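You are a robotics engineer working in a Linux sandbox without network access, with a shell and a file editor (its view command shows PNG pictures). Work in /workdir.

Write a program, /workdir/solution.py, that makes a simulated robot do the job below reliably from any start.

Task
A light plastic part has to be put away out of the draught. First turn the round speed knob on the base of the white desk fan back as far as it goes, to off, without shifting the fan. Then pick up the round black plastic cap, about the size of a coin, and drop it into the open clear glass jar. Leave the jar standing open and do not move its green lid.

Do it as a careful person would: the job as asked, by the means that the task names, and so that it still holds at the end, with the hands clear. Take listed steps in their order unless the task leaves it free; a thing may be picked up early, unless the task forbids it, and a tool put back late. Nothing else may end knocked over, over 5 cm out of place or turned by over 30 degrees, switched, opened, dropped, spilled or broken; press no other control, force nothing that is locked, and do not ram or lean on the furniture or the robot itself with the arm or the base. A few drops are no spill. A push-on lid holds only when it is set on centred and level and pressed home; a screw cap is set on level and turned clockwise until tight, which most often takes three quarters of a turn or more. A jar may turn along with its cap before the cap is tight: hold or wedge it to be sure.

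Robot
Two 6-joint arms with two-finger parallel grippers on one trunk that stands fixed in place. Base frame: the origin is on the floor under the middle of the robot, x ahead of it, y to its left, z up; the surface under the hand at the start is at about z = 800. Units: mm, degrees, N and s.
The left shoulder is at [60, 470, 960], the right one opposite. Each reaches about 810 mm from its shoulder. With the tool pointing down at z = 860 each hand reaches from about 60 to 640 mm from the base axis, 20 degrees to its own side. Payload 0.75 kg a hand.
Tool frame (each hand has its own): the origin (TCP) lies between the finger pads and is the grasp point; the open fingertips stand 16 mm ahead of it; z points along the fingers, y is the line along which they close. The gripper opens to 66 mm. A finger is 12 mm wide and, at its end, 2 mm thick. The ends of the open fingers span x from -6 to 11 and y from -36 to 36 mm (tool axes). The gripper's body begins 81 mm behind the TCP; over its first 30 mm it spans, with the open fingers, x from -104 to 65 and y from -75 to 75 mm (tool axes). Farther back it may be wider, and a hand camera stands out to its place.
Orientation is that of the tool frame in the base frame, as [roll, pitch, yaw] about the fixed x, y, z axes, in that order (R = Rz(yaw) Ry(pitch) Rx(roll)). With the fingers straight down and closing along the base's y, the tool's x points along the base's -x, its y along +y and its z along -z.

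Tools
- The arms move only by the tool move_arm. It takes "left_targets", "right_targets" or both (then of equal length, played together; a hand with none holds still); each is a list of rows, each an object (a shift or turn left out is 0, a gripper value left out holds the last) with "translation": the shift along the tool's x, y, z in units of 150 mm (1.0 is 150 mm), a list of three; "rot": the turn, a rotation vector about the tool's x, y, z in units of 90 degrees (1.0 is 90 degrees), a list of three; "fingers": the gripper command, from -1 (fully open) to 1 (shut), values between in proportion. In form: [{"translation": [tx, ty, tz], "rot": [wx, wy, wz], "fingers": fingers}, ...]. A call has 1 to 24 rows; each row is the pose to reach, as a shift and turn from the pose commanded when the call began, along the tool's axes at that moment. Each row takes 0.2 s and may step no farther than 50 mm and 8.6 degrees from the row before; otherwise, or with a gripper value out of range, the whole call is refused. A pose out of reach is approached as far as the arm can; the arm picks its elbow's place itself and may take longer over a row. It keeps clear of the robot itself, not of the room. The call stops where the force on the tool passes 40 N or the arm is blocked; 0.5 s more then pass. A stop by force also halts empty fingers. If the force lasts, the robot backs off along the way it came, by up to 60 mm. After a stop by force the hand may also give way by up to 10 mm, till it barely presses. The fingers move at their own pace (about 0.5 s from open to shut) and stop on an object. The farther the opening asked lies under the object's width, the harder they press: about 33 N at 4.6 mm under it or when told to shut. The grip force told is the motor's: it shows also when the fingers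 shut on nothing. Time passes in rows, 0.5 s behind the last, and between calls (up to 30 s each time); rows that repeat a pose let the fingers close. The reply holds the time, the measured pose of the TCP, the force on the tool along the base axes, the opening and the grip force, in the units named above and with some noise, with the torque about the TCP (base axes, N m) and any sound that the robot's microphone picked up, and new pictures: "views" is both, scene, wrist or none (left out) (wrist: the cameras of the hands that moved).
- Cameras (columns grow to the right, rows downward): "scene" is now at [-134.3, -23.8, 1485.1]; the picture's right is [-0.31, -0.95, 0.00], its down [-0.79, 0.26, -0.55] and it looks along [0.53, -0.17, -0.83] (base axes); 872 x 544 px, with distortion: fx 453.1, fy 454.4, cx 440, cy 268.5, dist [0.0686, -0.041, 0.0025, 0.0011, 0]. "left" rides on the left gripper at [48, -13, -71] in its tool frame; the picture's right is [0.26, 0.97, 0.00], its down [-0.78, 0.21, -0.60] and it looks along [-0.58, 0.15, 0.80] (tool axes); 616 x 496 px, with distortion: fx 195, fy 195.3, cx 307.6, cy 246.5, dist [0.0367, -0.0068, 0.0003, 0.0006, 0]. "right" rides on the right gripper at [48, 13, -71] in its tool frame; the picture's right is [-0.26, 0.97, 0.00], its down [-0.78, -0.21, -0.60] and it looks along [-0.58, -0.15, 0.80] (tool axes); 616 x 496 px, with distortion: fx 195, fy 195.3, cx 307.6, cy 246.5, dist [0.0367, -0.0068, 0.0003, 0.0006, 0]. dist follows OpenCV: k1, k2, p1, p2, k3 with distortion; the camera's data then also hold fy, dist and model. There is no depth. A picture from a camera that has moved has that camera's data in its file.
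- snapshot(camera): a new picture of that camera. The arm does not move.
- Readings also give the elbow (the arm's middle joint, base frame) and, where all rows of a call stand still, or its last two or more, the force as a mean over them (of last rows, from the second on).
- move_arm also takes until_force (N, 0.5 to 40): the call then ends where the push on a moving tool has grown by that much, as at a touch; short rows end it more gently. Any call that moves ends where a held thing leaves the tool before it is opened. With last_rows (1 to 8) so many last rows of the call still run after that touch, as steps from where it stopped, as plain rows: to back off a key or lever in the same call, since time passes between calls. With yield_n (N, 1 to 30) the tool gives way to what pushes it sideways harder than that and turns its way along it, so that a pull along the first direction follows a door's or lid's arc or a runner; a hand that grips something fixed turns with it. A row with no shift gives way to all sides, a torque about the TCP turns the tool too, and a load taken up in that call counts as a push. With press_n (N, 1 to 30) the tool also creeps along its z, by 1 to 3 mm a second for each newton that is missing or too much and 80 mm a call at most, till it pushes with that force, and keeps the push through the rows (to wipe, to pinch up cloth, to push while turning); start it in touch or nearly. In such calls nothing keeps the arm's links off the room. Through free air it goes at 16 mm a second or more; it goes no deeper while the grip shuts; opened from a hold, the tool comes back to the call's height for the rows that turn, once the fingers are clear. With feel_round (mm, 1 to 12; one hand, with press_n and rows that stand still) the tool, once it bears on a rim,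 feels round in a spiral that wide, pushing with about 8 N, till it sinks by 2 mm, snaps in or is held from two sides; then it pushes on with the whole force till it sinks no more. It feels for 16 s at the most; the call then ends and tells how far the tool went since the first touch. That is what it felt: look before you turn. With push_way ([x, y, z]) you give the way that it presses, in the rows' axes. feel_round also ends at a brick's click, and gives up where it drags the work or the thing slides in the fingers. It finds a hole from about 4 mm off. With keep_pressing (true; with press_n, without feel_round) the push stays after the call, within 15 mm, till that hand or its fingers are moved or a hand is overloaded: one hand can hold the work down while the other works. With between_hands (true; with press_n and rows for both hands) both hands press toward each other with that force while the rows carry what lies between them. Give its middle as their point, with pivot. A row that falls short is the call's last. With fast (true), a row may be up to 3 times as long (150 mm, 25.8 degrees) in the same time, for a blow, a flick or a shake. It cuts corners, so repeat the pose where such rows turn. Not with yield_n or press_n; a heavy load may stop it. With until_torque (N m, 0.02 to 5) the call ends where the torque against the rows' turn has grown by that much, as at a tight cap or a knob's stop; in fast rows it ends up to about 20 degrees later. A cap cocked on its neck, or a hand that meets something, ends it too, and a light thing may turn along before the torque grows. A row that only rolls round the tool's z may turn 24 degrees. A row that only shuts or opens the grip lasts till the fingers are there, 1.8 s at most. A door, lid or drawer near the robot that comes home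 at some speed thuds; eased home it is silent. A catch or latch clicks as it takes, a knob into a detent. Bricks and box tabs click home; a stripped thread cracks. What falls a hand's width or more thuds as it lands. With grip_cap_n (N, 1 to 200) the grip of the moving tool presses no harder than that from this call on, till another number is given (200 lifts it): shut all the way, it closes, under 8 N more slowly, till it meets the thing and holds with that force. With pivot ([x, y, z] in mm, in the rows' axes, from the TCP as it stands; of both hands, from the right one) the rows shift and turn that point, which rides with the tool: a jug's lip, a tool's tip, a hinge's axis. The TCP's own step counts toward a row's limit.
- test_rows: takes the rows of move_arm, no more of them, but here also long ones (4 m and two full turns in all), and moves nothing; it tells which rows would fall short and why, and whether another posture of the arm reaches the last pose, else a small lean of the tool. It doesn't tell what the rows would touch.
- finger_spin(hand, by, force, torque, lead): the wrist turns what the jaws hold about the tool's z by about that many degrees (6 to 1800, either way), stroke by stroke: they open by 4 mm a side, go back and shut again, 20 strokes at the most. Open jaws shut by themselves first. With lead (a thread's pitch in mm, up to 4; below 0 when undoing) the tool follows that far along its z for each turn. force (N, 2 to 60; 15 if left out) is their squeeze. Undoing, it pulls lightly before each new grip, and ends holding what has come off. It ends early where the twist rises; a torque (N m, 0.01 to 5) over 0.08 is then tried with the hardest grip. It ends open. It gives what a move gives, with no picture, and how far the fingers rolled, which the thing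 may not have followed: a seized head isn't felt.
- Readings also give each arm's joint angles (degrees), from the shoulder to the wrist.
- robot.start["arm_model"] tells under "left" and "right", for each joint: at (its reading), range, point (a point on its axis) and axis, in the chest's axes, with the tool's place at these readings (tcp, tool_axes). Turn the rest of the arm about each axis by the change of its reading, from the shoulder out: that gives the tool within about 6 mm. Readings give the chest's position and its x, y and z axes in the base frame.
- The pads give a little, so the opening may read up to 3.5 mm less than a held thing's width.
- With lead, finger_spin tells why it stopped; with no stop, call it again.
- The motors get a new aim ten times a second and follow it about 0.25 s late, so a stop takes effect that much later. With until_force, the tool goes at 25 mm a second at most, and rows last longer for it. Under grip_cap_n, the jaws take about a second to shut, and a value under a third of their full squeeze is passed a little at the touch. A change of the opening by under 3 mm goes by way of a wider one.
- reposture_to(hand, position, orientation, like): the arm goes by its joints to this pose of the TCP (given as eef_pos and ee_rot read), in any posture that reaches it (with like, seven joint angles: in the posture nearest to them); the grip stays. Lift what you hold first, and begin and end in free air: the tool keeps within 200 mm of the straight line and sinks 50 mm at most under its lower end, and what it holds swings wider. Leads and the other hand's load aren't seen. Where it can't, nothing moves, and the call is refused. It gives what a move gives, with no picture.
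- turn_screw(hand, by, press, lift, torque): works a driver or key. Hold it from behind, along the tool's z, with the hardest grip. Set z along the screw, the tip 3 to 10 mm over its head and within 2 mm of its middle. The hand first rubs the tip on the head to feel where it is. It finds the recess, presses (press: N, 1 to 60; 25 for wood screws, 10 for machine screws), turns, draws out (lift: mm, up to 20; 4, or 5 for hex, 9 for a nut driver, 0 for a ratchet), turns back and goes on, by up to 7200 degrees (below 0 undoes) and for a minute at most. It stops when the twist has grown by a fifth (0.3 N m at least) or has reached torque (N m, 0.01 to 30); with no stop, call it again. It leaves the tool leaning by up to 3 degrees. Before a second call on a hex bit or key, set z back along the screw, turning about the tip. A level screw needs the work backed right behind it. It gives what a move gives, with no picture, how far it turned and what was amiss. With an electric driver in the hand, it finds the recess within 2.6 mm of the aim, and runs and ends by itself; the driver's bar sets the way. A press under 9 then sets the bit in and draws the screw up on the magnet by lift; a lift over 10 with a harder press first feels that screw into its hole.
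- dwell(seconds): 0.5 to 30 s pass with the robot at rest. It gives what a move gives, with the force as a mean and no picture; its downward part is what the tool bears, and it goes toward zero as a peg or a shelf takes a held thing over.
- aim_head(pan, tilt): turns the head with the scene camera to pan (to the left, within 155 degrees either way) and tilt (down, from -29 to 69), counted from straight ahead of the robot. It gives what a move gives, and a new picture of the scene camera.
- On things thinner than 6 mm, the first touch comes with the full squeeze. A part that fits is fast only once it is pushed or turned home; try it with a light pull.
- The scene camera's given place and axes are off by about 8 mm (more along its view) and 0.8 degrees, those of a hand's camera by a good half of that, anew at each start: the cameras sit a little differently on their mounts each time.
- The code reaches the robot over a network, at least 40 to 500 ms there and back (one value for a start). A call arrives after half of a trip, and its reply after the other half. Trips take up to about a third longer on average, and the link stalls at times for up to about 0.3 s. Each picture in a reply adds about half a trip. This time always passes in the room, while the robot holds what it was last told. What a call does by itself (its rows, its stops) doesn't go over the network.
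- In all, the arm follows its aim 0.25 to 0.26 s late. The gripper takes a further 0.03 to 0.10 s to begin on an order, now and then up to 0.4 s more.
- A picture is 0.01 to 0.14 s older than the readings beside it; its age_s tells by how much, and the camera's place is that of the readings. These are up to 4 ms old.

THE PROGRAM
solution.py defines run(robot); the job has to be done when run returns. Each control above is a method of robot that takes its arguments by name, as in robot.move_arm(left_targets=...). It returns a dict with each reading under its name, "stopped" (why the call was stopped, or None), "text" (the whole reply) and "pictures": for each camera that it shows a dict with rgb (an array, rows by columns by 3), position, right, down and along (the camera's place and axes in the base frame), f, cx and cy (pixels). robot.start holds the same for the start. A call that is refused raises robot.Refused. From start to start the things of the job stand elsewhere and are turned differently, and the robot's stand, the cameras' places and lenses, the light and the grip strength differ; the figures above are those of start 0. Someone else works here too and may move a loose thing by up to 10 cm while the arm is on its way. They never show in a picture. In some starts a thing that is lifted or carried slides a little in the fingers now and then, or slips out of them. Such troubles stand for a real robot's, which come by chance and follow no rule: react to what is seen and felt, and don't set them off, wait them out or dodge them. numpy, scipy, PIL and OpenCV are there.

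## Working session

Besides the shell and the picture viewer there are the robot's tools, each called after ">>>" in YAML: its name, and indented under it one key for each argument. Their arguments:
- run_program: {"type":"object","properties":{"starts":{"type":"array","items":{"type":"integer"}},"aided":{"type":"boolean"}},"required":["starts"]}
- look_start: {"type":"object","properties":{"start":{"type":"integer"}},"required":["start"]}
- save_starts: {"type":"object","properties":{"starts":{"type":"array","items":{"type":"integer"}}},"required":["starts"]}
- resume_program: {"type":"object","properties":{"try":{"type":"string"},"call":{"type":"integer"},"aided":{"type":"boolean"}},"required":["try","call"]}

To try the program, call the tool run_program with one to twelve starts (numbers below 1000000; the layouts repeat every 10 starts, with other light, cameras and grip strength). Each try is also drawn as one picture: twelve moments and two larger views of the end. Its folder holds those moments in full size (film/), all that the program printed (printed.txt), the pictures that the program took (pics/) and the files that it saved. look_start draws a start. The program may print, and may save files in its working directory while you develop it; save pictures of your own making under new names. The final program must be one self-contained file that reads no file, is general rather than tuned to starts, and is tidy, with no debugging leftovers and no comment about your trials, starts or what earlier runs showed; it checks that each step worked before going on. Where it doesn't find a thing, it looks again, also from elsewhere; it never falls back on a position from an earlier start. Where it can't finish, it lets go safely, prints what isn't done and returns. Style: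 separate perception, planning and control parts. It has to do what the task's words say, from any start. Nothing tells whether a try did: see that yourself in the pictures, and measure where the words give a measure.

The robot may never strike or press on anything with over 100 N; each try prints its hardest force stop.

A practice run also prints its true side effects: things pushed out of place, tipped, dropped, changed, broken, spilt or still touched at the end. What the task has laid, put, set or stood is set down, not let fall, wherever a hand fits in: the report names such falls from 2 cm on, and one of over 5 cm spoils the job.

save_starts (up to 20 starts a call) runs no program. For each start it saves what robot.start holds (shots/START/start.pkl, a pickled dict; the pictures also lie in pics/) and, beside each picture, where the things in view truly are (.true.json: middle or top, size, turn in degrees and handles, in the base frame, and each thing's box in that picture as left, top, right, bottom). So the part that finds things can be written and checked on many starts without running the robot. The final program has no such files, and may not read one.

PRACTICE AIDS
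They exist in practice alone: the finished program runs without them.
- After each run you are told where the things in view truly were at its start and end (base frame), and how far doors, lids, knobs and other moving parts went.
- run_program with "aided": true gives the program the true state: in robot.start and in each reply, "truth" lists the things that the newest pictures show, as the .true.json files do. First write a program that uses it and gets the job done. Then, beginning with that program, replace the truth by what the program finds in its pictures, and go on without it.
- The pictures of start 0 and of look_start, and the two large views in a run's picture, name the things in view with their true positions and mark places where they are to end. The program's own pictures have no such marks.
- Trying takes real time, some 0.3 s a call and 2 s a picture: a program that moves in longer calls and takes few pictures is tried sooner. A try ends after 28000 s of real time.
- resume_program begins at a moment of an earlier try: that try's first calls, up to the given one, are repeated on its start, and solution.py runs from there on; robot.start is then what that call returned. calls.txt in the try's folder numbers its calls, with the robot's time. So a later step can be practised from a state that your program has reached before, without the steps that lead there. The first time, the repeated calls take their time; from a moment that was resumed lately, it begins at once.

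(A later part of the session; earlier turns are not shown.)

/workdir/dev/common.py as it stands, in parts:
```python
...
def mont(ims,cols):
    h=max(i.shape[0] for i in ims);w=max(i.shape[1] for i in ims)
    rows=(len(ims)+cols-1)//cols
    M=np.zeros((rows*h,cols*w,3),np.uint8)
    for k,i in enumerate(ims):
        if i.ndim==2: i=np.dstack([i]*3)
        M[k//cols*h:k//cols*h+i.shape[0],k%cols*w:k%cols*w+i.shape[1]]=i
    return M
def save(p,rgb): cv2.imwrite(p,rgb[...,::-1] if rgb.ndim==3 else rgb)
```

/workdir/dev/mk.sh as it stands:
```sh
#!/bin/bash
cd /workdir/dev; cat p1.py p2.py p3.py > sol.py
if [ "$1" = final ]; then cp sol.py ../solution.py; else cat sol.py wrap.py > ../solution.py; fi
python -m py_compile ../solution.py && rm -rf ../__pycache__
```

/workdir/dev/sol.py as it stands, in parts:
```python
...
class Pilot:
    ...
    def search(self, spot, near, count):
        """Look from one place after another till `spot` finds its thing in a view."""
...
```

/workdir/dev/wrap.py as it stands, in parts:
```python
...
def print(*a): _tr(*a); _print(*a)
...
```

```bash
cd /workdir/dev; cat p2.py; ls ../runs | tail -30; cat ../runs/021_start71/printed.txt; ls ../runs/021_start71/pics
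```

```text
# ======================================================================================
# Planning
#
# A pose of the hand is (x, y, z, yaw, lean): the point between the fingertips, the
# azimuth of the hand's bracket side (tool -x), and how far the hand leans from upright
# toward that side.  The fingers always close along a level line.
# ======================================================================================

POSE_SCALE = np.array([1.0, 1.0, 1.0, 2.0, 3.0])    # mm that the hand's body moves per unit
ROOMY = 35.0                                        # more clearance than this gains nothing
KNOB_OPENING, CAP_OPENING, RELEASE_OPENING = 50.0, 44.0, 27.0
CARRY_HEIGHT = JAR_HEIGHT + 27.0                    # the fingertips pass over the jar
STROKE = 32.0                                       # the longest turn of the knob in one grip


def make_pose(tip, yaw, lean):
    yaw, lean = np.broadcast_arrays(yaw, lean)
    tip = np.broadcast_to(tip, yaw.shape + (3,))
    return np.concatenate([tip, yaw[..., None], lean[..., None]], -1).astype(float)


def raised(pose, height):
    return pose + np.array([0, 0, height, 0, 0])


def tool_axes(poses):
    side, lean = direction(poses[..., 3]), np.radians(poses[..., 4:])
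    x = UP * np.sin(lean) - side * np.cos(lean)
    z = -UP * np.cos(lean) - side * np.sin(lean)
    return np.stack([x, np.cross(z, x), z], -1)


def pose_of(tip, axes):
    """The nearest pose to a hand's true place, its yaw within the wrist's range."""
    arm = azimuth_of(tip - SHOULDER)
    yaw = arm + wrap(azimuth_of(axes[:, 1]) - 90 - arm)
    return make_pose(tip, yaw, np.degrees(np.arctan2(axes[2, 0], -axes[2, 2])))


def pose_distance(a, b):
    return np.linalg.norm((a - b) * POSE_SCALE, axis=-1)


def subdivide(frames, step):
    """Frames (place, axes) along straight legs, `step` mm or `step` / 4 degrees apart at most."""
    between = []
    for (place, axes), (to_place, to_axes) in zip(frames, frames[1:]):
        turn = turn_vector(axes.T @ to_axes)
        count = int(max(np.linalg.norm(to_place - place), 4 * np.linalg.norm(turn)) / step) + 1
        between += [(place + (to_place - place) * part, axes @ turn_matrix(turn * part))
                    for part in np.arange(1, count + 1) / count]
    return between


def joints_of(place, axes):
    """Waist, shoulder, elbow and the three wrist angles that give the TCP this pose."""
    reach = place - HAND_LENGTH * axes[:, 2] - SHOULDER
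    length = np.linalg.norm(reach)
    at_shoulder, at_elbow = np.degrees(np.arccos(np.clip([
        (UPPER_ARM ** 2 + length ** 2 - FOREARM ** 2) / (2 * UPPER_ARM * length),
        (length ** 2 - UPPER_ARM ** 2 - FOREARM ** 2) / (2 * UPPER_ARM * FOREARM)], -1, 1)))
    waist, shoulder = azimuth_of(reach), -np.degrees(np.arcsin(reach[2] / length)) - at_shoulder
    forearm = Rotation.from_euler("ZY", [waist, shoulder + at_elbow], degrees=True)
    wrist = forearm.inv() * Rotation.from_matrix(axes[:, ::-1] * [1, 1, -1])
    return np.array([waist, shoulder, at_elbow, *wrist.as_euler("XYX", degrees=True)])


def frame_of(joints):
    """The TCP's place and axes at these joint angles."""
    upper = Rotation.from_euler("ZY", joints[:2], degrees=True)
    forearm = upper * Rotation.from_euler("Y", joints[2], degrees=True)
    hand = forearm * Rotation.from_euler("XYX", joints[3:], degrees=True)
    links = zip((upper, forearm, hand), (UPPER_ARM, FOREARM, HAND_LENGTH))
    return (SHOULDER + sum(link.apply([length, 0, 0]) for link, length in links),
            hand.as_matrix()[:, ::-1] * [-1, 1, 1])


def arm_posture(tips, axes):
    """Elbow, wrist and strain: up to 1 as the arm nears full stretch, over 1 out of range."""
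    reach = tips - axes @ (TIP + [0, 0, HAND_LENGTH]) - SHOULDER
    length = np.linalg.norm(reach, axis=-1)
    out = direction(azimuth_of(reach))
    cosine = (UPPER_ARM ** 2 + length ** 2 - FOREARM ** 2) / (2 * UPPER_ARM * length)
    rise = (np.arcsin(reach[..., 2] / length) + np.arccos(np.clip(cosine, -1, 1)))[..., None]
    elbow = UPPER_ARM * (out * np.cos(rise) + UP * np.sin(rise))
    fore, across = (reach - elbow) / FOREARM, np.cross(UP, out)
    hand = np.stack([fore, across, np.cross(fore, across)], -2) @ axes
    roll = np.degrees(np.arctan2(hand[..., 1, 2], -hand[..., 2, 2]))
    bend = np.degrees(np.arccos(np.clip(hand[..., 0, 2], -1, 1)))
    twist = np.degrees(np.arctan2(hand[..., 0, 1], -hand[..., 0, 0]))
    beyond = (length - 592, 250 - length, 10 - np.degrees(rise[..., 0]), np.abs(roll) - 110,
              bend - 119, 18 - bend, np.abs(twist) - 155)
    strain = np.clip((length - 542) / 50, 0, 1) ** 2 + sum(np.maximum(b, 0) for b in beyond)
    return SHOULDER + elbow, SHOULDER + reach, strain


def hand_spheres(opening):
    """Spheres (x, y, z from the tip point, radius) that cover the hand."""
    spheres = [(53, 14, -78, 12), (-50, 0, -122, 18),                    # camera, bracket's stem
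               (0, 0, -122, 36), (0, 0, -160, 34), (0, 0, -200, 38)]     # motor, wrist
    for side in (-1, 1):
        inner = opening / 2
        spheres += [(3 + x, side * (inner + y), z, r) for x, y, z, r in (    # finger
            (-2.5, 2.5, 13.5, 2.5), (2.5, 2.5, 13.5, 2.5), (0, 3, 4, 7), (0, 6, -10, 11),
            (0, 10, -28, 16), (0, 13, -50, 24))]
        spheres += [(x, side * y, -84, 13) for x, y in (                     # rail
            (-24, 10), (24, 10), (-21, 28), (21, 28), (-17, 46), (17, 46), (-12, 64), (12, 64))]
        spheres += [(x, side * 11, z, 13) for x, z in (                      # bracket
            (-99, -109), (-103, -116), (-79, -119), (-83, -126))]
    return np.array(spheres, float) - np.append(TIP, 0)


class Revolved:
    """Signed distance to a solid of revolution, given its outline as (radius, along) pairs."""

    SPAN = 400

    def __init__(self, outline):
        solid = np.zeros((2 * self.SPAN, self.SPAN), np.uint8)
        cv2.fillPoly(solid, [np.array(outline, np.int32) + [0, self.SPAN]], 1)
        self.table = (ndimage.distance_transform_edt(1 - solid)
                      - ndimage.distance_transform_edt(solid))

    def distance(self, offsets, axis):
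        along = offsets @ axis
        radius = np.sqrt(np.maximum(np.sum(offsets ** 2, -1) - along ** 2, 0))
        return sample(self.table, np.stack([radius, along + self.SPAN], -1))


class World:
    """What is known to stand on the bench, and how the arm fits among it."""

    FAN_AXIS_HEIGHT = 265.0
    CLUTTER_HEIGHT = 18.0
    DECK_FRONT, DECK_Z = 205.0, 835.0       # the robot's own deck

    def __init__(self, fan, jar, clutter, doubt=0.0):
        self.fan, self.jar, self.clutter = fan, jar, clutter
        self.doubt = doubt                  # how far all this may be off for the arm
        self.arm_offset = np.zeros(3)       # true places less the arm's readings
        self.fan_head = Revolved([(0, 20), (60, 18), (100, 12), (113, 5), (126, -8), (135, -27),
                                  (122, -60), (100, -77), (110, -130), (55, -182), (0, -182)])
        self.fan_foot = Revolved([(0, 0), (105, 0), (105, 13), (95, 21), (32, 38), (22, 60),
                                  (22, 230), (0, 230)])
        self.fan_knob = Revolved([(0, 0), (36, 0), (36, 36), (16, 36), (16, 62), (0, 62)])
        self.jar_body = Revolved([(0, 0), (JAR_RADIUS, 0), (JAR_RADIUS, 66), (26, JAR_HEIGHT),
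                                  (0, JAR_HEIGHT)])

    def in_front_of_fan(self):
        """The middle of the bench that lies in the draught and within the arm's reach."""
        return self.fan.knob + 170 * direction(self.fan.heading) - [120, 0, 0]

    def distance(self, points):
        ahead, knob = direction(self.fan.heading), at_height(self.fan.knob, 0)
        grid, gaps = self.clutter
        cells = (points[..., :2] - grid[0, 0, :2]) / (grid[1, 1, :2] - grid[0, 0, :2])
        over_clutter = points[..., 2] - TABLE_Z - self.CLUTTER_HEIGHT
        distances = [
            self.fan_head.distance(points - knob - self.FAN_AXIS_HEIGHT * UP, ahead),
            self.fan_foot.distance(points - knob + KNOB_OFFSET * ahead, UP),
            self.fan_knob.distance(points - knob, UP),
            np.hypot(sample(gaps, cells[..., ::-1]), np.maximum(over_clutter, 0)),
            np.maximum(points[..., 0] - self.DECK_FRONT, points[..., 2] - self.DECK_Z)]
        if self.jar is not None:
            distances.append(self.jar_body.distance(points - at_height(self.jar, 0), UP))
        return np.minimum.reduce(distances)

    def in_the_open(self, point, eye):
        """Whether nothing known stands on this point of the bench or hides it from the eye."""
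        low_part = min(JAR_HEIGHT / (eye[2] - point[2]), 1)
        return self.distance(np.linspace(point, point + low_part * (eye - point), 30)).min() > 0

    def assess(self, poses, opening):
        """Per pose: the clearance of the fingers, that of the rest, and the arm's strain."""
        axes, spheres = tool_axes(poses), hand_spheres(opening)
        elbow, wrist, strain = arm_posture(poses[..., :3] - self.arm_offset, axes)
        forearm = np.linspace(wrist, elbow, 9, axis=-2)[..., 1:, :] + self.arm_offset
        hand = poses[..., None, :3] + spheres[:, :3] @ np.swapaxes(axes, -1, -2)
        points = np.concatenate([hand, forearm], -2)
        radii = np.append(spheres[:, 3], [36, 36, 28, 24, 24, 30, 40, 45])
        finger = np.append(spheres[:, 2] > -50, np.zeros(8, bool))
        floor = np.where(finger, TABLE_Z - 12, TABLE_Z + CAP_HEIGHT)
        gaps = np.minimum(self.distance(points), points[..., 2] - floor) - radii - self.doubt
        return gaps[..., finger].min(-1), gaps[..., ~finger].min(-1), strain

    def clearance(self, poses, opening):
        fingers, body, _ = self.assess(poses, opening)
        return np.minimum(fingers, body)


def depth_below_rim(poses):
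    """How far the hand is below the height at which it clears the jar wherever that stands."""
    spheres = hand_spheres(0.0)
    heights = poses[..., 2:3] + tool_axes(poses)[..., 2, :] @ spheres[:, :3].T - spheres[:, 3]
    return TABLE_Z + JAR_HEIGHT + 15 - heights.min(-1)


def plan_path(world, start, goal, opening):
    """Poses from start to goal whose straight legs gain clearance soon after either end."""
    ends = np.array([start, goal])
    end_fingers, end_body, end_strain = world.assess(ends, opening)

    def judge(paths):
        poses = np.linspace(paths[:, :-1], paths[:, 1:], 14, axis=2).reshape(len(paths), -1, 5)
        fingers, body, strain = world.assess(poses, opening)
        away = pose_distance(poses[..., None, :], ends)
        lack, loss = 0.0, 0.0
        for gap, end_gap in ((fingers, end_fingers), (body, end_body)):
            lack = lack + np.maximum(np.minimum((end_gap + 0.2 * away).min(-1), ROOMY) - gap, 0)
            loss = loss + np.maximum(np.minimum((end_gap + 0.1 * away).min(-1) - 3, 6) - gap, 0)
        lack = lack + 20 * np.clip(strain - max(end_strain.max(), 0.5), 0, 1)
        loss = loss + np.maximum(strain - max(end_strain.max(), 1) - 1, 0)
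        steps = pose_distance(poses[:, :-1], poses[:, 1:])
        length = np.sum(steps * (1 + np.clip(depth_below_rim(poses[:, 1:]) / 20, 0, 1)), -1)
        return length + 8 * lack.max(-1) + 20 * lack.mean(-1) + 200 * loss.max(-1), lack, loss

    best = np.linspace(start, goal, 5)
    _, lack, loss = judge(best[None])
    if lack.max() < 3 and loss.max() == 0:
        return ends
    random = np.random.default_rng(0)
    scale = max(pose_distance(start, goal) / 4, 30)
    for _ in range(3):
        paths = best[None]
        for spread in np.geomspace(scale, 3, 18):
            trials = paths[random.integers(len(paths), size=60)]
            noise = random.normal(size=(60, 3, 5)) * (random.random((60, 3, 1)) < 0.5)
            trials[:, 1:-1] += spread * (noise + random.normal(size=(60, 1, 5))) / 2 / POSE_SCALE
            paths = np.concatenate([paths, trials])
            paths = paths[np.argsort(judge(paths)[0])[:6]]
        best = paths[0]
        if judge(best[None])[2].max() < 1:
            return best
        scale *= 1.5
    raise NotDone("there is no free way for the hand")


def knob_pose(fan, yaw, lean, back=0.0):
    """The fingers round the knob, their tips a little past its axis, or drawn back from it."""
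    pose = make_pose(at_height(fan.knob, 50.5), yaw, lean)
    pose[..., :3] += tool_axes(pose)[..., 2] * (8.0 - back)
    return pose


def plan_strokes(world):
    """Yaw at the start of a stroke, its length and the lean: the hand must fit under the cage."""
    yaws, leans = world.fan.heading + np.arange(-40.0, 81.0, 2.0), np.arange(46.0, 61.0)
    poses = knob_pose(world.fan, yaws[:, None], leans[None, :])
    _, body, strain = world.assess(poses, KNOB_OPENING)
    for length, needed in ((STROKE, 9.0), (24.0, 7.0), (16.0, 4.0), (12.0, 0.0)):
        window = int(length / 2) + 1
        room = np.lib.stride_tricks.sliding_window_view(body - 5 * strain, window, axis=0)
        score = room.min(-1) + 0.1 * room.mean(-1)
        i, j = np.unravel_index(score.argmax(), score.shape)
        if room[i, j].min() >= needed:
            return yaws[i], length, leans[j]
    raise NotDone("the hand does not fit to the fan's knob")


def plan_approach(world):
    """The roomiest pose with the open fingers just short of the knob."""
    yaw, length, lean = plan_strokes(world)
    yaws, leans = np.meshgrid(yaw + np.arange(-10.0, length, 2.0), lean + np.arange(-8.0, 4.0))
    poses = knob_pose(world.fan, yaws.ravel(), leans.ravel(), back=22.0)
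    _, body, strain = world.assess(poses, KNOB_OPENING)
    return poses[np.argmax(body - 10 * strain)]


def choose_pose(world, poses, openings, heights, now):
    """Of candidate poses, the roomiest and most upright one that can be come down to, or None."""
    column = np.array([raised(poses, height) for height in heights])
    fingers, body, strain = np.concatenate([world.assess(column, o) for o in openings], 1)
    fits = (np.minimum(fingers + 1, body - 5).min(0) > 0) & (strain.max(0) < 4)
    if not fits.any():
        return None
    room = np.minimum(np.minimum(fingers + 12, body).min(0), ROOMY)
    score = (np.minimum(room, 20) + 0.3 * room - 0.25 * np.abs(poses[:, 4])
             - 0.02 * np.abs(poses[:, 3] - now[3]) - 9 * strain.max(0))
    return poses[fits][np.argmax(score[fits])]


def orientations_at(point):
    yaws, leans = np.meshgrid(np.arange(-150.0, 151.0, 7.5), np.arange(-60.0, 46.0, 5.0))
    return azimuth_of(point - SHOULDER) + yaws.ravel(), leans.ravel()


def grasp_pose(cap, yaw, lean):
    """The fingertips either side of the cap, their lowest corner just off the bench."""
    sine = np.sin(np.radians(lean))[..., None]
    return make_pose(at_height(cap, 2.0) + 3 * np.abs(sine) * UP - 6 * sine * direction(yaw),
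                     yaw, lean)


def plan_grasp(world, cap, now):
    """Yaw, lean and the height from which the hand comes straight down on the cap, or None."""
    poses = grasp_pose(cap, *orientations_at(cap))
    for height in (CARRY_HEIGHT, 55.0, 15.0):
        pose = choose_pose(world, poses, (CAP_OPENING, 2 * CAP_RADIUS),
                           np.linspace(0, height, int(height / 25) + 2), now)
        if pose is not None:
            return pose[3], pose[4], height
    return None


def release_pose(jar, held, yaw, lean):
    """The cap, held at `held` in tool axes from the tip point, just over the jar's mouth."""
    pose = make_pose(at_height(jar, JAR_HEIGHT + 7.0), yaw, lean)
    pose[..., :3] -= tool_axes(pose) @ held
    return pose


def plan_release(world, held, now):
    poses = release_pose(world.jar, held, *orientations_at(world.jar))
    pose = choose_pose(world, poses, (2 * CAP_RADIUS,), (8, 40), now)
    if pose is None:
        raise NotDone("the hand cannot get over the jar")
    return pose


def plan_peering(world, now):
    """The hand camera over the jar's mouth, or as nearly so as the arm reaches."""
    for short in (0, 15, 30, 45):
        place = world.jar - short * direction(azimuth_of(world.jar - SHOULDER))
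        poses = make_pose(at_height(place, CARRY_HEIGHT), *orientations_at(place))
        poses[:, :2] -= (tool_axes(poses) @ (HAND_CAMERA - TIP))[:, :2]
        pose = choose_pose(world, poses, (RELEASE_OPENING, CAP_OPENING), (0,), now)
        if pose is not None:
            return pose
    raise NotDone("the hand camera cannot get over the jar")


def high_poses(world):
    """Poses over the bench in front of the fan with plenty of room all round."""
    middle = world.in_front_of_fan()
    ticks = (middle[0] + np.arange(-120, 121, 60), middle[1] + np.arange(-120, 121, 60),
             [TABLE_Z + 150, TABLE_Z + 200], np.arange(-60, 181, 30), [-20, 0, 20])
    poses = np.stack(np.meshgrid(*ticks), -1).reshape(-1, 5)
    fingers, body, strain = world.assess(poses, FULL_OPENING)
    return poses[(np.minimum(fingers, body) > 45) & (strain < 0.8)]


def viewpoints(world, near, now, count, spread=70.0):
    """Poses from which the hand camera sees most of what it has not yet seen round a place."""
    spots = level_grid(area_round(near, 241), 0.0, 20.0).reshape(-1, 3)
    spots = spots[world.distance(spots + 10 * UP) > 5]
    unseen = np.exp(-level_distance(spots, near) / spread)
    poses = high_poses(world)
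    axes = tool_axes(poses)
    rays = spots - (poses[:, :3] + axes @ (HAND_CAMERA - TIP))[:, None]
    right, down, along = np.moveaxis(rays @ axes @ HAND_CAMERA_AXES, -1, 0)
    shown = (np.abs(right) < 1.3 * along) & (down > -1.1 * along) & (down < -0.25 * along)
    if world.jar is not None:
        for height in (30, 60, JAR_HEIGHT):
            shown &= level_distance(spots + rays * height / rays[..., 2:], world.jar) > 40
    quality = shown * np.minimum(250 / np.linalg.norm(rays, axis=-1), 0.95) ** 2
    for _ in range(min(count, len(poses))):
        best = np.argmax((quality @ unseen) / (1 + pose_distance(poses, now) / 1500))
        unseen, now = unseen * (1 - quality[best]), poses[best]
        quality[best] = 0
        yield now
013_start41
013_start45
014_start40
014_start42
014_start43
014_start44
014_start46
014_start48
014_start49
014_start55
015_start48
016_start48
017_start43
017_start48
018_start41
018_start43
018_start48
018_start7
020_start45
021_start50
021_start52
021_start53
021_start54
021_start56
021_start57
021_start58
021_start59
021_start61
021_start65
021_start71
Trying again, because the knob has not stayed at its stop.
Trying again, because the knob has not stayed at its stop.
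Trying again, because the knob has not stayed at its stop.
Not done: the fan is not turned off and the cap is not seen in the jar, because the knob has not stayed at its stop.
000_left.json
000_left.png
000_right.json
000_right.png
000_scene.json
000_scene.png
005_scene.json
005_scene.png
006_scene.json
006_scene.png
009_right.json
009_right.png
011_right.json
011_right.png
016_right.json
016_right.png
018_right.json
018_right.png
019_scene.json
019_scene.png
021_right.json
021_right.png
022_scene.json
022_scene.png
029_right.json
029_right.png
030_scene.json
030_scene.png
035_right.json
035_right.png
036_scene.json
036_scene.png
038_right.json
038_right.png
039_scene.json
039_scene.png
044_right.json
044_right.png
045_scene.json
045_scene.png
047_right.json
047_right.png
048_scene.json
048_scene.png
053_right.json
053_right.png
054_scene.json
054_scene.png
056_right.json
056_right.png
057_scene.json
057_scene.png
062_right.json
062_right.png
063_scene.json
063_scene.png
066_right.json
066_right.png
067_scene.json
067_scene.png
070_right.json
070_right.png
071_scene.json
071_scene.png
075_right.json
075_right.png
076_scene.json
076_scene.png
080_right.json
080_right.png
082_scene.json
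082_scene.png
084_right.json
084_right.png
085_scene.json
085_scene.png
088_right.json
088_right.png
089_scene.json
089_scene.png
096_right.json
096_right.png
097_scene.json
097_scene.png
101_right.json
101_right.png
102_scene.json
102_scene.png
104_right.json
104_right.png
105_scene.json
105_scene.png
108_right.json
108_right.png
109_scene.json
109_scene.png
112_right.json
112_right.png
113_scene.json
113_scene.png
116_right.json
116_right.png
117_scene.json
117_scene.png
121_right.json
121_right.png
122_scene.json
122_scene.png
124_right.json
124_right.png
125_scene.json
125_scene.png
128_right.json
128_right.png
129_scene.json
129_scene.png
```

```bash
cd /workdir/dev; cat wrap.py; cat tr.sh; cat logs.py; cat common.py; ./mk.sh; cat ../runs/021_start71/calls.txt | head -140
```

```text
# ---------------- DEV WRAPPER ----------------
import pickle as _pk, time as _time, traceback as _tb
np.set_printoptions(suppress=True, precision=1, linewidth=200)
_TR = open('trace.txt', 'w')
_print = print
def _tr(*a): _print(*a, file=_TR, flush=True)
def print(*a): _tr(*a); _print(*a)
_LOG = []; _MOV = []; _TRUTH = {}; _JOB = []
class _Spy:
    def __init__(s, r):
        s._r = r; s.start = r.start; s.Refused = r.Refused; s._note(r.start)
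    def _note(s, rep):
        for t in rep.get('truth') or []:
            _TRUTH[t['name']] = t
    def __getattr__(s, n):
        f = getattr(s._r, n)
        def g(**k):
            rep = f(**k); s._note(rep)
            rows = k.get('right_targets') or k.get('left_targets') or []
            d = _TRUTH.get('desk fan speed dial', {}); c = _TRUTH.get('hinge cap', {}); j = _TRUTH.get('nut jar', {})
            st = [x.name for x in _tb.extract_stack() if x.filename == __file__][3:-1]
            pose = _JOB[0].hand.pose() if _JOB and _JOB[0].hand else ''
            _Spy.n = getattr(_Spy, 'n', 0) + 1
            _tr(_Spy.n, f"t={rep.get('time')}", '>'.join(x for x in st if not x.startswith('_') and x not in ('persist',))[-70:], len(rows), rep.get('right_eef_pos'), 'w', rep.get('right_grip_width'), rep.get('right_grip_force'), 'F', rep.get('right_wrist_force'), rep.get('stopped') or '', rep.get('heard') or '',
                  *(('| knob', d.get('centre'), d.get('now'), 'cap', c.get('centre'), c.get('tilt'), 'jar', j.get('centre')) if rep.get('truth') else ()))
            return rep
        return g
_look = GuidedHand.look
def _look2(self, *a, **k):
    v = _look(self, *a, **k)
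    _tr('     look', len(_LOG), 'located', self.located, 'pose', self.pose(), 'offset', self.offset, 'twist', turn_vector(self.twist), 'mount', self.mount + TIP)
    _LOG.append(dict(kind='hand', call=_Spy.n, view={**v.__dict__, 'rgb': v.rgb.astype(np.uint8), 'free': v.free.astype(np.uint8)}, truth=dict(_TRUTH), opening=self.arm.opening, frame=self.frame(), located=self.located, reading=self.arm.reading(), mount=self.mount,
                     stack=[x.name for x in _tb.extract_stack() if x.filename == __file__]))
    return v
GuidedHand.look = _look2
_mk = measure_knob
def measure_knob(*a, **k):
    r = _mk(*a, **k); _tr('     knob', r and (r[0], round(wrap(270 - r[1]), 1))); return r
_fc = CapStep.sightings
def _fc2(self, view, *a):
    R = _fc(self, view, *a)
    _tr('     cap', *[f"{r[:2]} {colour_hole(view, area_round(r, 30))[30, 30]:.2f} {round_rim(view, area_round(r, 30), 9.5)[30, 30]:.2f}" for r in R[:3]])
    return R
CapStep.sightings = _fc2
_fj = find_jar
def find_jar(*a, **k):
    r = _fj(*a, **k); _tr('     jar', r); return r
_pp = plan_path
def plan_path(w, a, b, o):
    t = _time.process_time(); r = _pp(w, a, b, o)
    P = np.vstack([np.linspace(x, y, 20) for x, y in zip(r, r[1:])]); f, bo, st = w.assess(P, o)
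    _tr('     path', a, '->', b, len(r), 'min', round(f.min()), round(bo.min()), round(st.max(), 1), 'cpu', round(_time.process_time() - t, 1)); return r
_lh = Pilot.look_from_head
def _lh2(self, *a, **k):
    v = _lh(self, *a, **k)
    _LOG.append(dict(kind='head', call=_Spy.n, view={**v.__dict__, 'rgb': v.rgb.astype(np.uint8), 'free': v.free.astype(np.uint8)}, truth=dict(_TRUTH), stack=[x.name for x in _tb.extract_stack() if x.filename == __file__]))
    return v
Pilot.look_from_head = _lh2
_sd = Arm._send
def _sd2(self, *a, **k):
    try: _sd(self, *a, **k)
    except NotDone:
        _tr('     TEXT', self.reply['text'][:400]); raise
    p, ax = self.reading()
    if self.side == 'right': _MOV.append(dict(n=_Spy.n, aim=self.aim, read=(p, ax), q=self.reply['right_joint angles'], F=self.reply['right_wrist_force'], M=self.reply['right_ft_torque'], w=self.opening, rows=len(a[0]), stack=[x.name for x in _tb.extract_stack() if x.filename == __file__]))
    if len(a[0]) > 2: _tr('     lead', self.aim[0] - p, turn_vector(self.aim[1] @ ax.T))
Arm._send = _sd2
_ji = Pilot.__init__
def _ji2(self, *a):
    _ji(self, *a); _JOB.append(self)
Pilot.__init__ = _ji2
_run = run
def run(robot):
    try:
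        _run(_Spy(robot))
    except Exception:
        print(_tb.format_exc())
    finally:
        j = _JOB[0]
        sc = j.hand and j.hand.bench.scene
        w = j.world
        _tr('world', w and (w.fan, w.jar))
        _pk.dump(dict(log=_LOG, mov=_MOV, scene=sc and {**sc.__dict__, 'rgb': sc.rgb.astype(np.uint8), 'free': sc.free.astype(np.uint8)}, fan=w and dict(w.fan.__dict__), jar=w and w.jar), open('log.pkl', 'wb'))
#!/bin/bash
sed -e 's/\.0,/,/g; s/\.0\]/]/g; s/ mount.*//; s/switch_fan_off/sfo/; s/put_cap_away/pca/; s/located True//; s/  */ /g' -e '/^left_\|^right_/d' /workdir/runs/$1/trace.txt
import pickle,glob,numpy as np
from sol import *
from common import *
np.set_printoptions(suppress=True,precision=1,linewidth=200)
def mk(d):
    v=View.__new__(View);v.__dict__=dict(d);v.rgb=v.rgb.astype(np.float32);v.free=v.free.astype(np.float32);return v
def load(name):
    D=pickle.load(open(f'/workdir/runs/{name}/log.pkl','rb'))
    D['scene']=mk(D['scene'])
    for e in D['log']: e['view']=mk(e['view'])
    return D
def crop(v,p,mm=30,size=130):
    c=v.project(p);k=size/2/(mm*v.focal[0]/max(((p-v.place)@v.axes)[2],30))
    M=np.array([[k,0,size/2-k*c[0]],[0,k,size/2-k*c[1]]]);return cv2.warpAffine(v.rgb,M,(size,size),flags=2).clip(0,255).astype(np.uint8)
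def true2map(D):
    A=[];B=[]
    for e in D['log']:
        if e['kind']!='hand' or 'drop_cap' not in e['stack']: continue
        j=find_jar(e['view'])
        if j is not None: A.append(e['truth']['nut jar']['centre'][:2]);B.append(j[:2]);break
    A.append(D['log'][-1]['truth']['desk fan speed dial']['centre'][:2]);B.append(D['fan']['knob'][:2])
    a=np.array(A)@[1,1j];b=np.array(B)@[1,1j];k=(b[1]-b[0])/(a[1]-a[0])
    def f(p):
        z=b[0]+k*(p[0]+1j*p[1]-a[0]);return np.array([z.real,z.imag,p[2]])
    return f,k
import json,glob,pickle,numpy as np,cv2
def truth(s):
    seen={}
    for c in ['scene','left','right']:
        j=json.load(open(f'/workdir/shots/{s}/pics/000_{c}.true.json'))
        for t in j['things']:
            n=t['name']
            if n=='lid' and t['size'][0]!=54: n='lid2'
            seen[n]=t
    return seen
def start(s): return pickle.load(open(f'/workdir/shots/{s}/start.pkl','rb'))
def mont(ims,cols):
    h=max(i.shape[0] for i in ims);w=max(i.shape[1] for i in ims)
    rows=(len(ims)+cols-1)//cols
    M=np.zeros((rows*h,cols*w,3),np.uint8)
    for k,i in enumerate(ims):
        if i.ndim==2: i=np.dstack([i]*3)
        M[k//cols*h:k//cols*h+i.shape[0],k%cols*w:k%cols*w+i.shape[1]]=i
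    return M
def save(p,rgb): cv2.imwrite(p,rgb[...,::-1] if rgb.ndim==3 else rgb)
1 3.6 s move_arm
2 5.9 s move_arm
3 7.0 s move_arm
4 8.4 s aim_head
5 8.6 s snapshot
6 14.6 s move_arm
7 15.5 s move_arm
8 19.3 s move_arm
9 20.1 s move_arm
10 22.8 s move_arm
11 27.8 s move_arm
12 28.6 s move_arm
13 31.6 s move_arm
14 32.4 s move_arm
15 33.3 s snapshot
16 35.4 s move_arm
17 36.3 s move_arm
18 37.6 s snapshot
19 39.8 s move_arm
20 40.8 s move_arm
21 41.6 s move_arm
22 42.7 s move_arm
23 43.6 s move_arm
24 44.4 s move_arm
25 45.3 s snapshot
26 48.4 s move_arm
27 50.9 s move_arm
28 52.2 s move_arm
29 53.0 s move_arm
30 54.0 s snapshot
31 57.3 s move_arm
32 58.1 s move_arm
33 59.0 s snapshot
34 62.1 s move_arm
35 64.6 s move_arm
36 65.8 s move_arm
37 66.7 s move_arm
38 67.6 s snapshot
39 70.9 s move_arm
40 71.8 s move_arm
41 72.5 s snapshot
42 75.9 s move_arm
43 78.1 s move_arm
44 79.4 s move_arm
45 80.2 s move_arm
46 80.9 s snapshot
47 83.8 s move_arm
48 84.7 s move_arm
49 85.4 s snapshot
50 88.6 s move_arm
51 89.8 s move_arm
52 91.1 s move_arm
53 92.1 s move_arm
54 93.1 s snapshot
55 98.5 s move_arm
56 99.3 s move_arm
57 100.3 s snapshot
58 102.3 s move_arm
59 103.2 s move_arm
60 104.0 s move_arm
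61 105.8 s snapshot
62 111.1 s move_arm
63 112.0 s move_arm
64 112.9 s move_arm
65 113.6 s snapshot
66 116.8 s move_arm
67 118.0 s move_arm
68 119.2 s move_arm
69 120.1 s move_arm
70 120.9 s snapshot
71 125.1 s move_arm
72 126.0 s move_arm
73 126.8 s snapshot
74 128.6 s move_arm
75 129.5 s move_arm
76 130.3 s move_arm
77 132.2 s snapshot
78 137.6 s move_arm
79 138.4 s move_arm
80 139.3 s move_arm
81 140.1 s move_arm
82 141.2 s move_arm
83 142.0 s move_arm
84 142.9 s snapshot
85 146.5 s move_arm
86 147.9 s move_arm
87 149.2 s move_arm
88 150.0 s move_arm
89 150.9 s snapshot
90 156.2 s move_arm
91 157.0 s move_arm
92 157.9 s snapshot
93 159.9 s move_arm
94 160.9 s move_arm
95 161.7 s move_arm
96 163.8 s snapshot
97 169.3 s move_arm
98 170.1 s move_arm
99 171.0 s move_arm
100 171.8 s snapshot
101 173.4 s move_arm
102 174.2 s move_arm
103 175.1 s move_arm
104 175.9 s snapshot
105 179.3 s move_arm
106 180.6 s move_arm
107 181.8 s move_arm
108 182.7 s move_arm
109 183.4 s snapshot
110 189.0 s move_arm
111 189.8 s move_arm
112 190.8 s snapshot
113 192.7 s move_arm
114 195.8 s move_arm
115 196.7 s move_arm
116 197.5 s snapshot
117 200.8 s move_arm
```

>>> run_program:
  starts: [71]
  aided: true

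```text
start 71: the program ran to its end; ended at 207 s after 117 calls; force stops 0; side effects: none; picture: runs/022_start71/film.png
truly, at the start (base frame, mm): desk fan speed dial middle [480.0, -210.0, 847.0], turned to 80.0 degrees (shut 0.0, open 120.0); hinge cap middle [434.0, -59.0, 805.0], turned 25.0 degrees; nut jar middle [371.0, 10.0, 844.0], turned -55.0 degrees; desk fan vanes middle [480.0, -238.0, 1065.0], turned to 18506.6 degrees (shut 0.0, open 180.0); lid middle [380.0, 180.0, 807.0], turned -90.0 degrees; desk fan middle [480.0, -280.0, 999.0], turned 180.0 degrees; spray bottle trigger middle [350.0, 389.0, 1025.0], turned to -0.0 degrees (shut 0.0, open 20.0); spray bottle middle [350.0, 353.0, 935.0], turned -90.0 degrees; kitchen scale middle [558.0, 80.0, 809.0], turned 0.0 degrees; cleaning brush middle [515.0, 270.0, 817.0], turned -78.0 degrees; kitchen scale tare button middle [613.0, -6.0, 819.0], slid to -0.0 (shut 0.0, open 2.0)
truly, at the end (base frame, mm): desk fan speed dial middle [480.0, -210.0, 847.0], turned to -0.0 degrees (shut 0.0, open 120.0); hinge cap middle [422.0, 63.0, 809.0], turned 34.0 degrees; nut jar middle [416.0, 54.0, 844.0], turned -55.0 degrees; spray bottle trigger middle [350.0, 389.0, 1025.0], turned to -0.0 degrees (shut 0.0, open 20.0); lid middle [380.0, 180.0, 807.0], turned -90.0 degrees; desk fan vanes middle [480.0, -238.0, 1065.0], turned to 177570.7 degrees (shut 0.0, open 180.0); spray bottle middle [350.0, 353.0, 935.0], turned -90.0 degrees; kitchen scale middle [558.0, 80.0, 809.0], turned 0.0 degrees; desk fan middle [480.0, -280.0, 999.0], turned -180.0 degrees; kitchen scale tare button middle [613.0, -6.0, 819.0], slid to -0.0 (shut 0.0, open 2.0); cleaning brush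 middle [515.0, 270.0, 817.0], turned -78.0 degrees; cleaning rag middle [373.0, 598.0, 801.0], its own corners [[266.0, 695.0, 801.0], [274.0, 497.0, 801.0], [473.0, 505.0, 801.0], [465.0, 702.0, 801.0]], 100% lying open; test probe middle [677.0, 3.0, 806.0], turned -95.0 degrees
truly, parts that move: desk fan speed dial turns from 0 (shut) to 120 (open) degrees: 80 at the start, -0 to 80.1 on the way, -0 at the end; desk fan vanes turns from 0 (shut) to 180 (open) degrees: 18506.6 at the start, 18506.6 to 177571 on the way, 177571 at the end; spray bottle trigger turns from 0 (shut) to 20 (open) degrees: -0 at the start, -0 to -0 on the way, -0 at the end; kitchen scale tare button slides from 0 (shut) to 2 (open) mm: -0 at the start, -0 to -0 on the way, -0 at the end; middle right small parts cabinet drawer slides from 0 (shut) to 117 (open) mm: 0 at the start, 0 to 0 on the way, 0 at the end; top right small parts cabinet drawer slides from 0 (shut) to 117 (open) mm: 0 at the start, 0 to 0 on the way, 0 at the end; bottom right small parts cabinet drawer slides from 0 (shut) to 117 (open) mm: 0 at the start, 0 to 0 on the way, 0 at the end
Trying again, because the knob has not stayed at its stop.
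The knob is at its stop, 1 mm from where it was first seen.
Trying again, because the jar has been moved.
The cap lies in the jar.
```

```bash
cd /workdir/dev; ./tr.sh 022_start71 | grep -E "^ knob|Trying|read_knob.*picture|stroke" | cut -c1-230 | head -70
```

```text
18 t=36.9 attempt>read_knob>look>look>picture 1 [475, -184.4, 871.5] w 49.9 0.1 F [5.8, 6.3, 1.5] | knob [480, -210, 847] 80.0 cap [434, -59, 805] 0 jar [371, 10, 844]
 knob (array([ 486.7, -222. , 848. ]), 82.0)
22 t=42.3 attempt>centre>read_knob>look>look>picture 1 [480.6, -199.5, 857.4] w 49.9 0.0 F [-11.2, -12.2, -1.6] | knob [480, -210, 847] 80.0 cap [434, -59, 805] 0 jar [371, 10, 844]
 knob (array([ 486.8, -222.2, 848. ]), 81.0)
24 t=46.2 attempt>stroke>set_fingers 2 [480.5, -199.4, 859.1] w 31.0 4.7 F [1.6, 2.3, 0] | knob [480, -210, 847] 80.1 cap [434, -59, 805] 0 jar [371, 10, 844]
25 t=48.6 attempt>stroke>swing>move>lead>follow 9 [476.7, -201.4, 859.4] w 30.7 4.5 F [13.4, 17, -1.7] click | knob [480, -210, 847] 49.9 cap [434, -59, 805] 0 jar [371, 10, 844]
26 t=49.9 attempt>stroke>set_fingers 2 [476.2, -201.4, 859] w 49.9 0.0 F [4.4, 5.6, -2.9] | knob [480, -210, 847] 49.8 cap [434, -59, 805] 0 jar [371, 10, 844]
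27 t=50.7 attempt>read_knob>look>look>picture 1 [476.2, -201.3, 859.1] w 49.9 0.0 F [4.6, 5.5, -3] | knob [480, -210, 847] 49.8 cap [434, -59, 805] 0 jar [371, 10, 844]
 knob (array([ 486.8, -222.2, 848. ]), 51.0)
30 t=55.9 attempt>centre>read_knob>look>look>picture 1 [480.5, -198.3, 857.8] w 49.9 0.2 F [11.8, 13.9, 1.6] | knob [480, -210, 847] 50.0 cap [434, -59, 805] 0 jar [371, 10, 844]
 knob (array([ 487. , -222.2, 848. ]), 53.0)
32 t=60.2 attempt>stroke>set_fingers 2 [480.5, -198.5, 857.3] w 30.5 7.7 F [-12.6, -12.2, 0.6] | knob [480, -210, 847] 50.2 cap [434, -59, 805] 0 jar [371, 10, 844]
33 t=62.7 attempt>stroke>swing>move>lead>follow 9 [476.4, -200.9, 857.7] w 30.5 7.2 F [14, 17.8, -6.2] | knob [480, -210, 847] 19.3 cap [434, -59, 805] 0 jar [371, 10, 844]
34 t=63.9 attempt>stroke>set_fingers 2 [476, -201, 856.8] w 50.4 0.1 F [11.5, 14.9, -5.2] | knob [480, -210, 847] 19.1 cap [434, -59, 805] 0 jar [371, 10, 844]
35 t=64.8 attempt>read_knob>look>look>picture 1 [475.9, -201.1, 856.8] w 50.4 0.0 F [10, 13.1, -5.2] | knob [480, -210, 847] 19.1 cap [434, -59, 805] 0 jar [371, 10, 844]
 knob (array([ 486.9, -222.3, 848. ]), 21.0)
38 t=70.1 attempt>centre>read_knob>look>look>picture 1 [480.8, -198.8, 858.2] w 50.4 0.1 F [6.3, 7.5, 1.6] | knob [480, -210, 847] 19.1 cap [434, -59, 805] 0 jar [371, 10, 844]
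 knob (array([ 486.9, -222.1, 848. ]), 20.5)
40 t=74.5 attempt>stroke>set_fingers 2 [480.6, -198.9, 857.7] w 30.7 8.1 F [2.1, 2.6, 1.4] | knob [480, -210, 847] 19.5 cap [434, -59, 805] 0 jar [371, 10, 844]
41 t=76.7 attempt>stroke>swing>move>lead>follow 8 [476.5, -201.2, 858.2] w 30.5 6.7 F [14, 17, 0] click | knob [480, -210, 847] -0.0 cap [434, -59, 805] 0 jar [371, 10, 844]
42 t=78.0 attempt>stroke>set_fingers 2 [475.9, -201.5, 856.8] w 50.4 0.0 F [11.4, 14.9, -4.5] | knob [480, -210, 847] -0.0 cap [434, -59, 805] 0 jar [371, 10, 844]
43 t=78.8 attempt>read_knob>look>look>picture 1 [475.8, -201.5, 856.9] w 50.4 0.0 F [10.5, 13.8, -3.5] | knob [480, -210, 847] -0.0 cap [434, -59, 805] 0 jar [371, 10, 844]
 knob (array([ 486.9, -222.1, 848. ]), 1.5)
46 t=83.6 attempt>centre>read_knob>look>look>picture 1 [480.8, -197.3, 861] w 50.4 0.1 F [-23, -24.8, 3.2] | knob [480, -210, 847] -0.0 cap [434, -59, 805] 0 jar [371, 10, 844]
 knob (array([ 486.7, -222. , 848. ]), -0.5)
51 t=88.7 attempt>centre>read_knob>look>look>picture 1 [480.5, -200.7, 857.3] w 50.4 0.0 F [12.9, 14.5, -4.5] | knob [480, -210, 847] -0.0 cap [434, -59, 805] 0 jar [371, 10, 844]
 knob (array([ 486.6, -222.1, 848. ]), 0.5)
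53 t=93.0 attempt>stroke>set_fingers 2 [480.8, -200.5, 858.4] w 30.5 7.0 F [0.6, -0.8, -0.4] | knob [480, -210, 847] 0.4 cap [434, -59, 805] 0 jar [371, 10, 844]
54 t=94.2 attempt>stroke>swing>move>lead>follow 3 [478.9, -199.7, 858.6] w 30.7 7.8 F [18.6, 22.2, 0.3] | knob [480, -210, 847] -0.0 cap [434, -59, 805] 0 jar [371, 10, 844]
55 t=95.5 attempt>stroke>set_fingers 2 [478.5, -199.9, 857.2] w 49.7 0.1 F [16.9, 19.4, -4.5] | knob [480, -210, 847] -0.0 cap [434, -59, 805] 0 jar [371, 10, 844]
56 t=96.3 attempt>read_knob>look>look>picture 1 [478.4, -199.9, 857.3] w 49.7 0.0 F [16.8, 18.7, -4.2] | knob [480, -210, 847] -0.0 cap [434, -59, 805] 0 jar [371, 10, 844]
 knob (array([ 486.7, -221.5, 848. ]), -0.5)
59 t=102.8 attempt>read_knob>look>look>picture 1 [465.5, -186.6, 868.5] w 49.7 0.1 F [8.2, 9.4, -5.4] | knob [480, -210, 847] -0.0 cap [434, -59, 805] 0 jar [371, 10, 844]
 knob (array([ 487.3, -221.9, 848. ]), 3.5)
Trying again, because the knob has not stayed at its stop.
63 t=107.7 attempt>read_knob>look>look>picture 1 [465.8, -186.3, 872.5] w 49.7 0.0 F [-6.4, -9.9, 1.8] | knob [480, -210, 847] -0.0 cap [434, -59, 805] 0 jar [371, 10, 844]
 knob (array([ 487.4, -221.8, 848. ]), 3.5)
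67 t=116.1 attempt>centre>read_knob>look>look>picture 1 [481.7, -198.9, 856.7] w 49.7 0.0 F [19.9, 22, -3.3] | knob [480, -210, 847] -0.0 cap [434, -59, 805] 0 jar [371, 10, 844]
 knob (array([ 486.6, -221.9, 848. ]), -0.5)
69 t=120.0 attempt>stroke>set_fingers 2 [480.6, -198.8, 857] w 30.7 4.2 F [-13.9, -15, -0.1] | knob [480, -210, 847] 0.9 cap [434, -59, 805] 0 jar [371, 10, 844]
70 t=121.3 attempt>stroke>swing>move>lead>follow 3 [479.1, -199, 857.1] w 30.7 4.8 F [18.2, 21.9, 0.9] | knob [480, -210, 847] -0.0 cap [434, -59, 805] 0 jar [371, 10, 844]
71 t=122.5 attempt>stroke>set_fingers 2 [479, -199.3, 856.7] w 49.7 0.1 F [10.2, 12.2, -3.2] | knob [480, -210, 847] -0.0 cap [434, -59, 805] 0 jar [371, 10, 844]
72 t=123.4 attempt>read_knob>look>look>picture 1 [479, -199.3, 856.8] w 49.7 0.0 F [9.6, 12.1, -3.1] | knob [480, -210, 847] -0.0 cap [434, -59, 805] 0 jar [371, 10, 844]
 knob (array([ 486.9, -221.7, 848. ]), 1.0)
75 t=129.5 attempt>read_knob>look>look>picture 1 [466, -186.7, 867.1] w 49.7 0.0 F [13.2, 17.6, -6] | knob [480, -210, 847] -0.0 cap [434, -59, 805] 0 jar [371, 10, 844]
 knob (array([ 487.3, -221.8, 848. ]), 4.0)
Trying again, because the jar has been moved.
```

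```bash
cd /workdir/dev; cat > t40.py <<'E'
import re,glob,os,numpy as np
np.set_printoptions(suppress=True,precision=1,linewidth=200)
allE=[];allD=[]
for d in sorted(glob.glob('/workdir/runs/*/trace.txt')):
    n=d.split('/')[-2]
    if int(n[:3])<8: continue
    L=open(d).read().splitlines()
    m=[re.search(r'heading=([-\d.]+)',l) for l in L if l.startswith('world')]
    if not m or not m[0]: continue
    h=float(m[0].group(1))
    tr=None;R=[]
    for l in L:
        k=re.search(r'\| knob \[[^\]]*\] ([-\d.]+)',l)
        if k: tr=float(k.group(1))
        k=re.match(r'\s+knob \(array.*\), ([-\d.]+)\)',l)
        if k and tr is not None: R.append((tr,float(k.group(1))+h-90))
    if not R: continue
    R=np.array(R);e=R[:,1]-R[:,0]
    z=R[np.abs(R[:,0])<1.0,1]
    allE+=list(e)
    print(n,'head %.1f'%h,'err %.1f..%.1f'%(e.min(),e.max()),'at0',z)
print(np.percentile(allE,[0,1,5,50,95,99,100]))
E
python t40.py
```

```text
008_start1 head 91.4 err 1.4..3.2 at0 [1.9 1.4 1.9 1.9]
008_start7 head 91.5 err -0.5..5.0 at0 [ 4.   1.  -0.5  3.   1.   3.   5. ]
009_start20 head 91.4 err -3.3..2.4 at0 [2.4 0.9 1.4 2.4]
009_start22 head 92.1 err 1.6..4.5 at0 [3.1 1.6 2.1 2.6 3.1]
009_start23 head 91.3 err -0.5..1.5 at0 [0.8 0.8 0.3 0.8 1.3]
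009_start24 head 90.9 err 0.9..3.5 at0 [2.4 0.9 1.4 2.4 2.4]
009_start25 head 92.1 err 1.1..6.4 at0 [4.1 1.6 2.1 2.6 5.1]
009_start26 head 91.1 err -0.4..1.6 at0 [ 1.1 -0.4  1.1  0.6  1.1]
009_start28 head 91.3 err 1.2..4.1 at0 [2.3 1.8 1.3 3.8]
011_start30 head 91.7 err 0.2..3.7 at0 [3.2 0.2 0.7 1.2]
011_start32 head 91.5 err 1.5..5.0 at0 [3.5 1.5 1.5 2.5 3. ]
011_start35 head 90.9 err -0.2..2.9 at0 [-0.1  0.9  0.9 -0.1  0.9]
011_start36 head 90.7 err 0.7..2.6 at0 [1.2 0.7 0.7 1.2 1.7]
011_start38 head 92.3 err 1.3..4.2 at0 [2.3 1.8 1.3 2.3 2.3]
012_start31 head 91.7 err -0.3..3.2 at0 [ 1.7 -0.3  0.2  3.2]
012_start32 head 91.5 err 2.0..4.3 at0 [3.5 2.  2.  3.  3. ]
012_start33 head 92.1 err 0.1..12.1 at0 [4.1 2.1 2.6 3.1 2.1]
012_start34 head 92.9 err -16.9..2.5 at0 [1.9 0.9 1.4 0.4 2.4]
012_start36 head 90.7 err 0.7..3.0 at0 [2.2 0.7 0.7 0.7 2.2]
012_start39 head 92.7 err 1.2..4.0 at0 [1.2 2.7 1.7 3.2 2.2]
013_start31 head 91.4 err -0.1..2.4 at0 [ 0.9  0.4 -0.1  0.4  0.4]
013_start33 head 92.1 err 1.1..11.6 at0 [4.1 2.1 2.1 2.1 4.1 3.1]
013_start39 head 92.8 err 1.8..4.2 at0 [2.8 2.8 2.8 1.8 2.8]
013_start41 head 91.4 err -0.1..1.9 at0 [0.4 0.4 0.4 1.4]
013_start45 head 91.0 err 1.0..4.0 at0 [2.5 1.5 1.5 1.5 1.5 1.  2. ]
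016_start48 head 92.6 err 1.0..2.6 at0 []
017_start43 head 90.7 err 0.2..2.5 at0 [1.7 0.2 0.7 0.7 0.7 1.7]
017_start48 head 93.2 err 1.7..5.2 at0 [4.7 1.7 1.7 1.7 2.2]
018_start41 head 91.0 err -0.5..1.4 at0 [ 0.   0.  -0.5  0.   0.5]
018_start43 head 91.1 err 0.6..2.6 at0 [2.1 0.6 0.6 2.6]
018_start48 head 92.6 err 1.1..3.3 at0 [1.6 1.6 1.1 1.6 2.6]
018_start7 head 91.9 err 1.4..5.4 at0 [3.9 1.9 1.9 3.4 5.4]
022_start71 head 91.4 err 0.9..5.4 at0 [2.9 0.9 1.9 0.9 4.9 4.9 0.9 2.4 5.4]
[-16.9  -0.5   0.3   2.    4.2   6.1  12.1]
```

```bash
cd /workdir/dev; for r in 012_start34 013_start33; do echo $r; ./tr.sh $r | grep -E "^ knob|Trying|read_knob.*picture" | sed -e 's/ cap \[.*//; s/ F \[[^]]*\]//' | cut -c1-200 | head -14; done; for s in 50 54 58; do cat ../runs/021_start$s/printed.txt; done
```

```text
012_start34
17 t=46.1 attempt>read_knob>look>look>picture 1 [478.8, -230.2, 867.8] w 50.0 | knob [480, -260, 847] 80.0
 knob (array([ 489.9, -241.7, 848. ]), 79.5)
24 t=54.9 attempt>centre>read_knob>look>look>picture 1 [482.1, -246.4, 857.3] w 50.0 | knob [480, -260, 847] 80.0
 knob (array([ 490.2, -241.8, 848. ]), 79.0)
29 t=64.4 attempt>read_knob>look>look>picture 1 [476.7, -245.1, 857.4] w 49.5 | knob [480, -260, 847] 49.9
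 knob (array([ 489.4, -241.7, 848. ]), 49.5)
33 t=71.2 attempt>centre>read_knob>look>look>picture 1 [480.2, -243.4, 854.5] w 49.5 | knob [480, -260, 847] 50.1
 knob (array([ 489.8, -241.5, 848. ]), 49.5)
40 t=79.0 attempt>centre>read_knob>look>look>picture 1 [482.3, -246.2, 855.3] w 49.5 | knob [480, -260, 847] 50.5
 knob (array([ 489.8, -241.6, 848. ]), 49.5)
45 t=88.1 attempt>read_knob>look>look>picture 1 [475.6, -246.2, 855.4] w 49.9 | knob [480, -260, 847] 19.8
 knob (array([ 486.9, -241.7, 848. ]), 0.0)
48 t=94.2 attempt>centre>read_knob>look>look>picture 1 [477.5, -243.7, 854.6] w 49.9 | knob [480, -260, 847] 19.8
 knob (array([ 489.8, -241.6, 848. ]), 18.5)
013_start33
20 t=54.2 attempt>read_knob>look>look>picture 1 [467.7, -189.9, 870.5] w 49.9 0.2 | knob [480, -210, 847] 80.0
 knob (array([ 460.8, -212.3, 848. ]), 79.0)
24 t=65.6 attempt>centre>read_knob>look>look>picture 1 [475.9, -204.8, 854.7] w 49.9 0.2 | knob [480, -210, 847] 80.0
 knob (array([ 462.8, -214.1, 848. ]), 89.5)
28 t=71.7 attempt>centre>read_knob>look>look>picture 1 [480.1, -205.6, 855.8] w 49.9 0.2 | knob [480, -210, 847] 80.0
 knob (array([ 462.7, -214.1, 848. ]), 89.0)
35 t=80.9 attempt>centre>read_knob>look>look>picture 1 [480, -204, 857.9] w 49.9 0.0 | knob [480, -210, 847] 80.0
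 knob (array([ 462.7, -214.1, 848. ]), 89.5)
40 t=92.7 attempt>read_knob>look>look>picture 1 [472.9, -206.5, 856.5] w 50.4 0.0 | knob [480, -210, 847] 60.6
 knob (array([ 460.7, -213.3, 848. ]), 60.0)
44 t=101.4 attempt>centre>read_knob>look>look>picture 1 [475.6, -206.6, 855.3] w 50.4 0.0 | knob [480, -210, 847] 60.3
 knob (array([ 462.9, -211.9, 848. ]), 59.5)
51 t=111.1 attempt>centre>read_knob>look>look>picture 1 [478, -201.9, 856.3] w 50.4 0.0 | knob [480, -210, 847] 60.1
 knob (array([ 463. , -211.7, 848. ]), 60.0)
The knob is at its stop, 0 mm from where it was first seen.
Trying again, because the fingers did not shut on the cap.
The cap lies in the jar.
The knob is at its stop, 1 mm from where it was first seen.
Trying again, because the fingers did not shut on the cap.
The cap lies in the jar.
The knob is at its stop, 0 mm from where it was first seen.
Trying again, because the fingers did not shut on the cap.
The cap lies in the jar.
```

```bash
cd /workdir/dev; cat > t41.py <<'E'
import sys,glob,cv2,numpy as np
from common import *
r=sys.argv[1]
F=sorted(glob.glob(f'/workdir/runs/{r}/pics/*_right.png'))[-int(sys.argv[2]):]
ims=[]
for f in F:
    i=cv2.resize(cv2.imread(f),None,fx=.55,fy=.55,interpolation=cv2.INTER_AREA)[...,::-1].copy()
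    cv2.putText(i,f.split('/')[-1][:3],(4,16),0,.6,(255,255,0),2);ims.append(i)
save('/tmp/m_%s.png'%r,mont(ims,5))
E
python t41.py 021_start50 20; python t41.py 021_start54 20; python t41.py 021_start58 20
```

```text
(no output)
```

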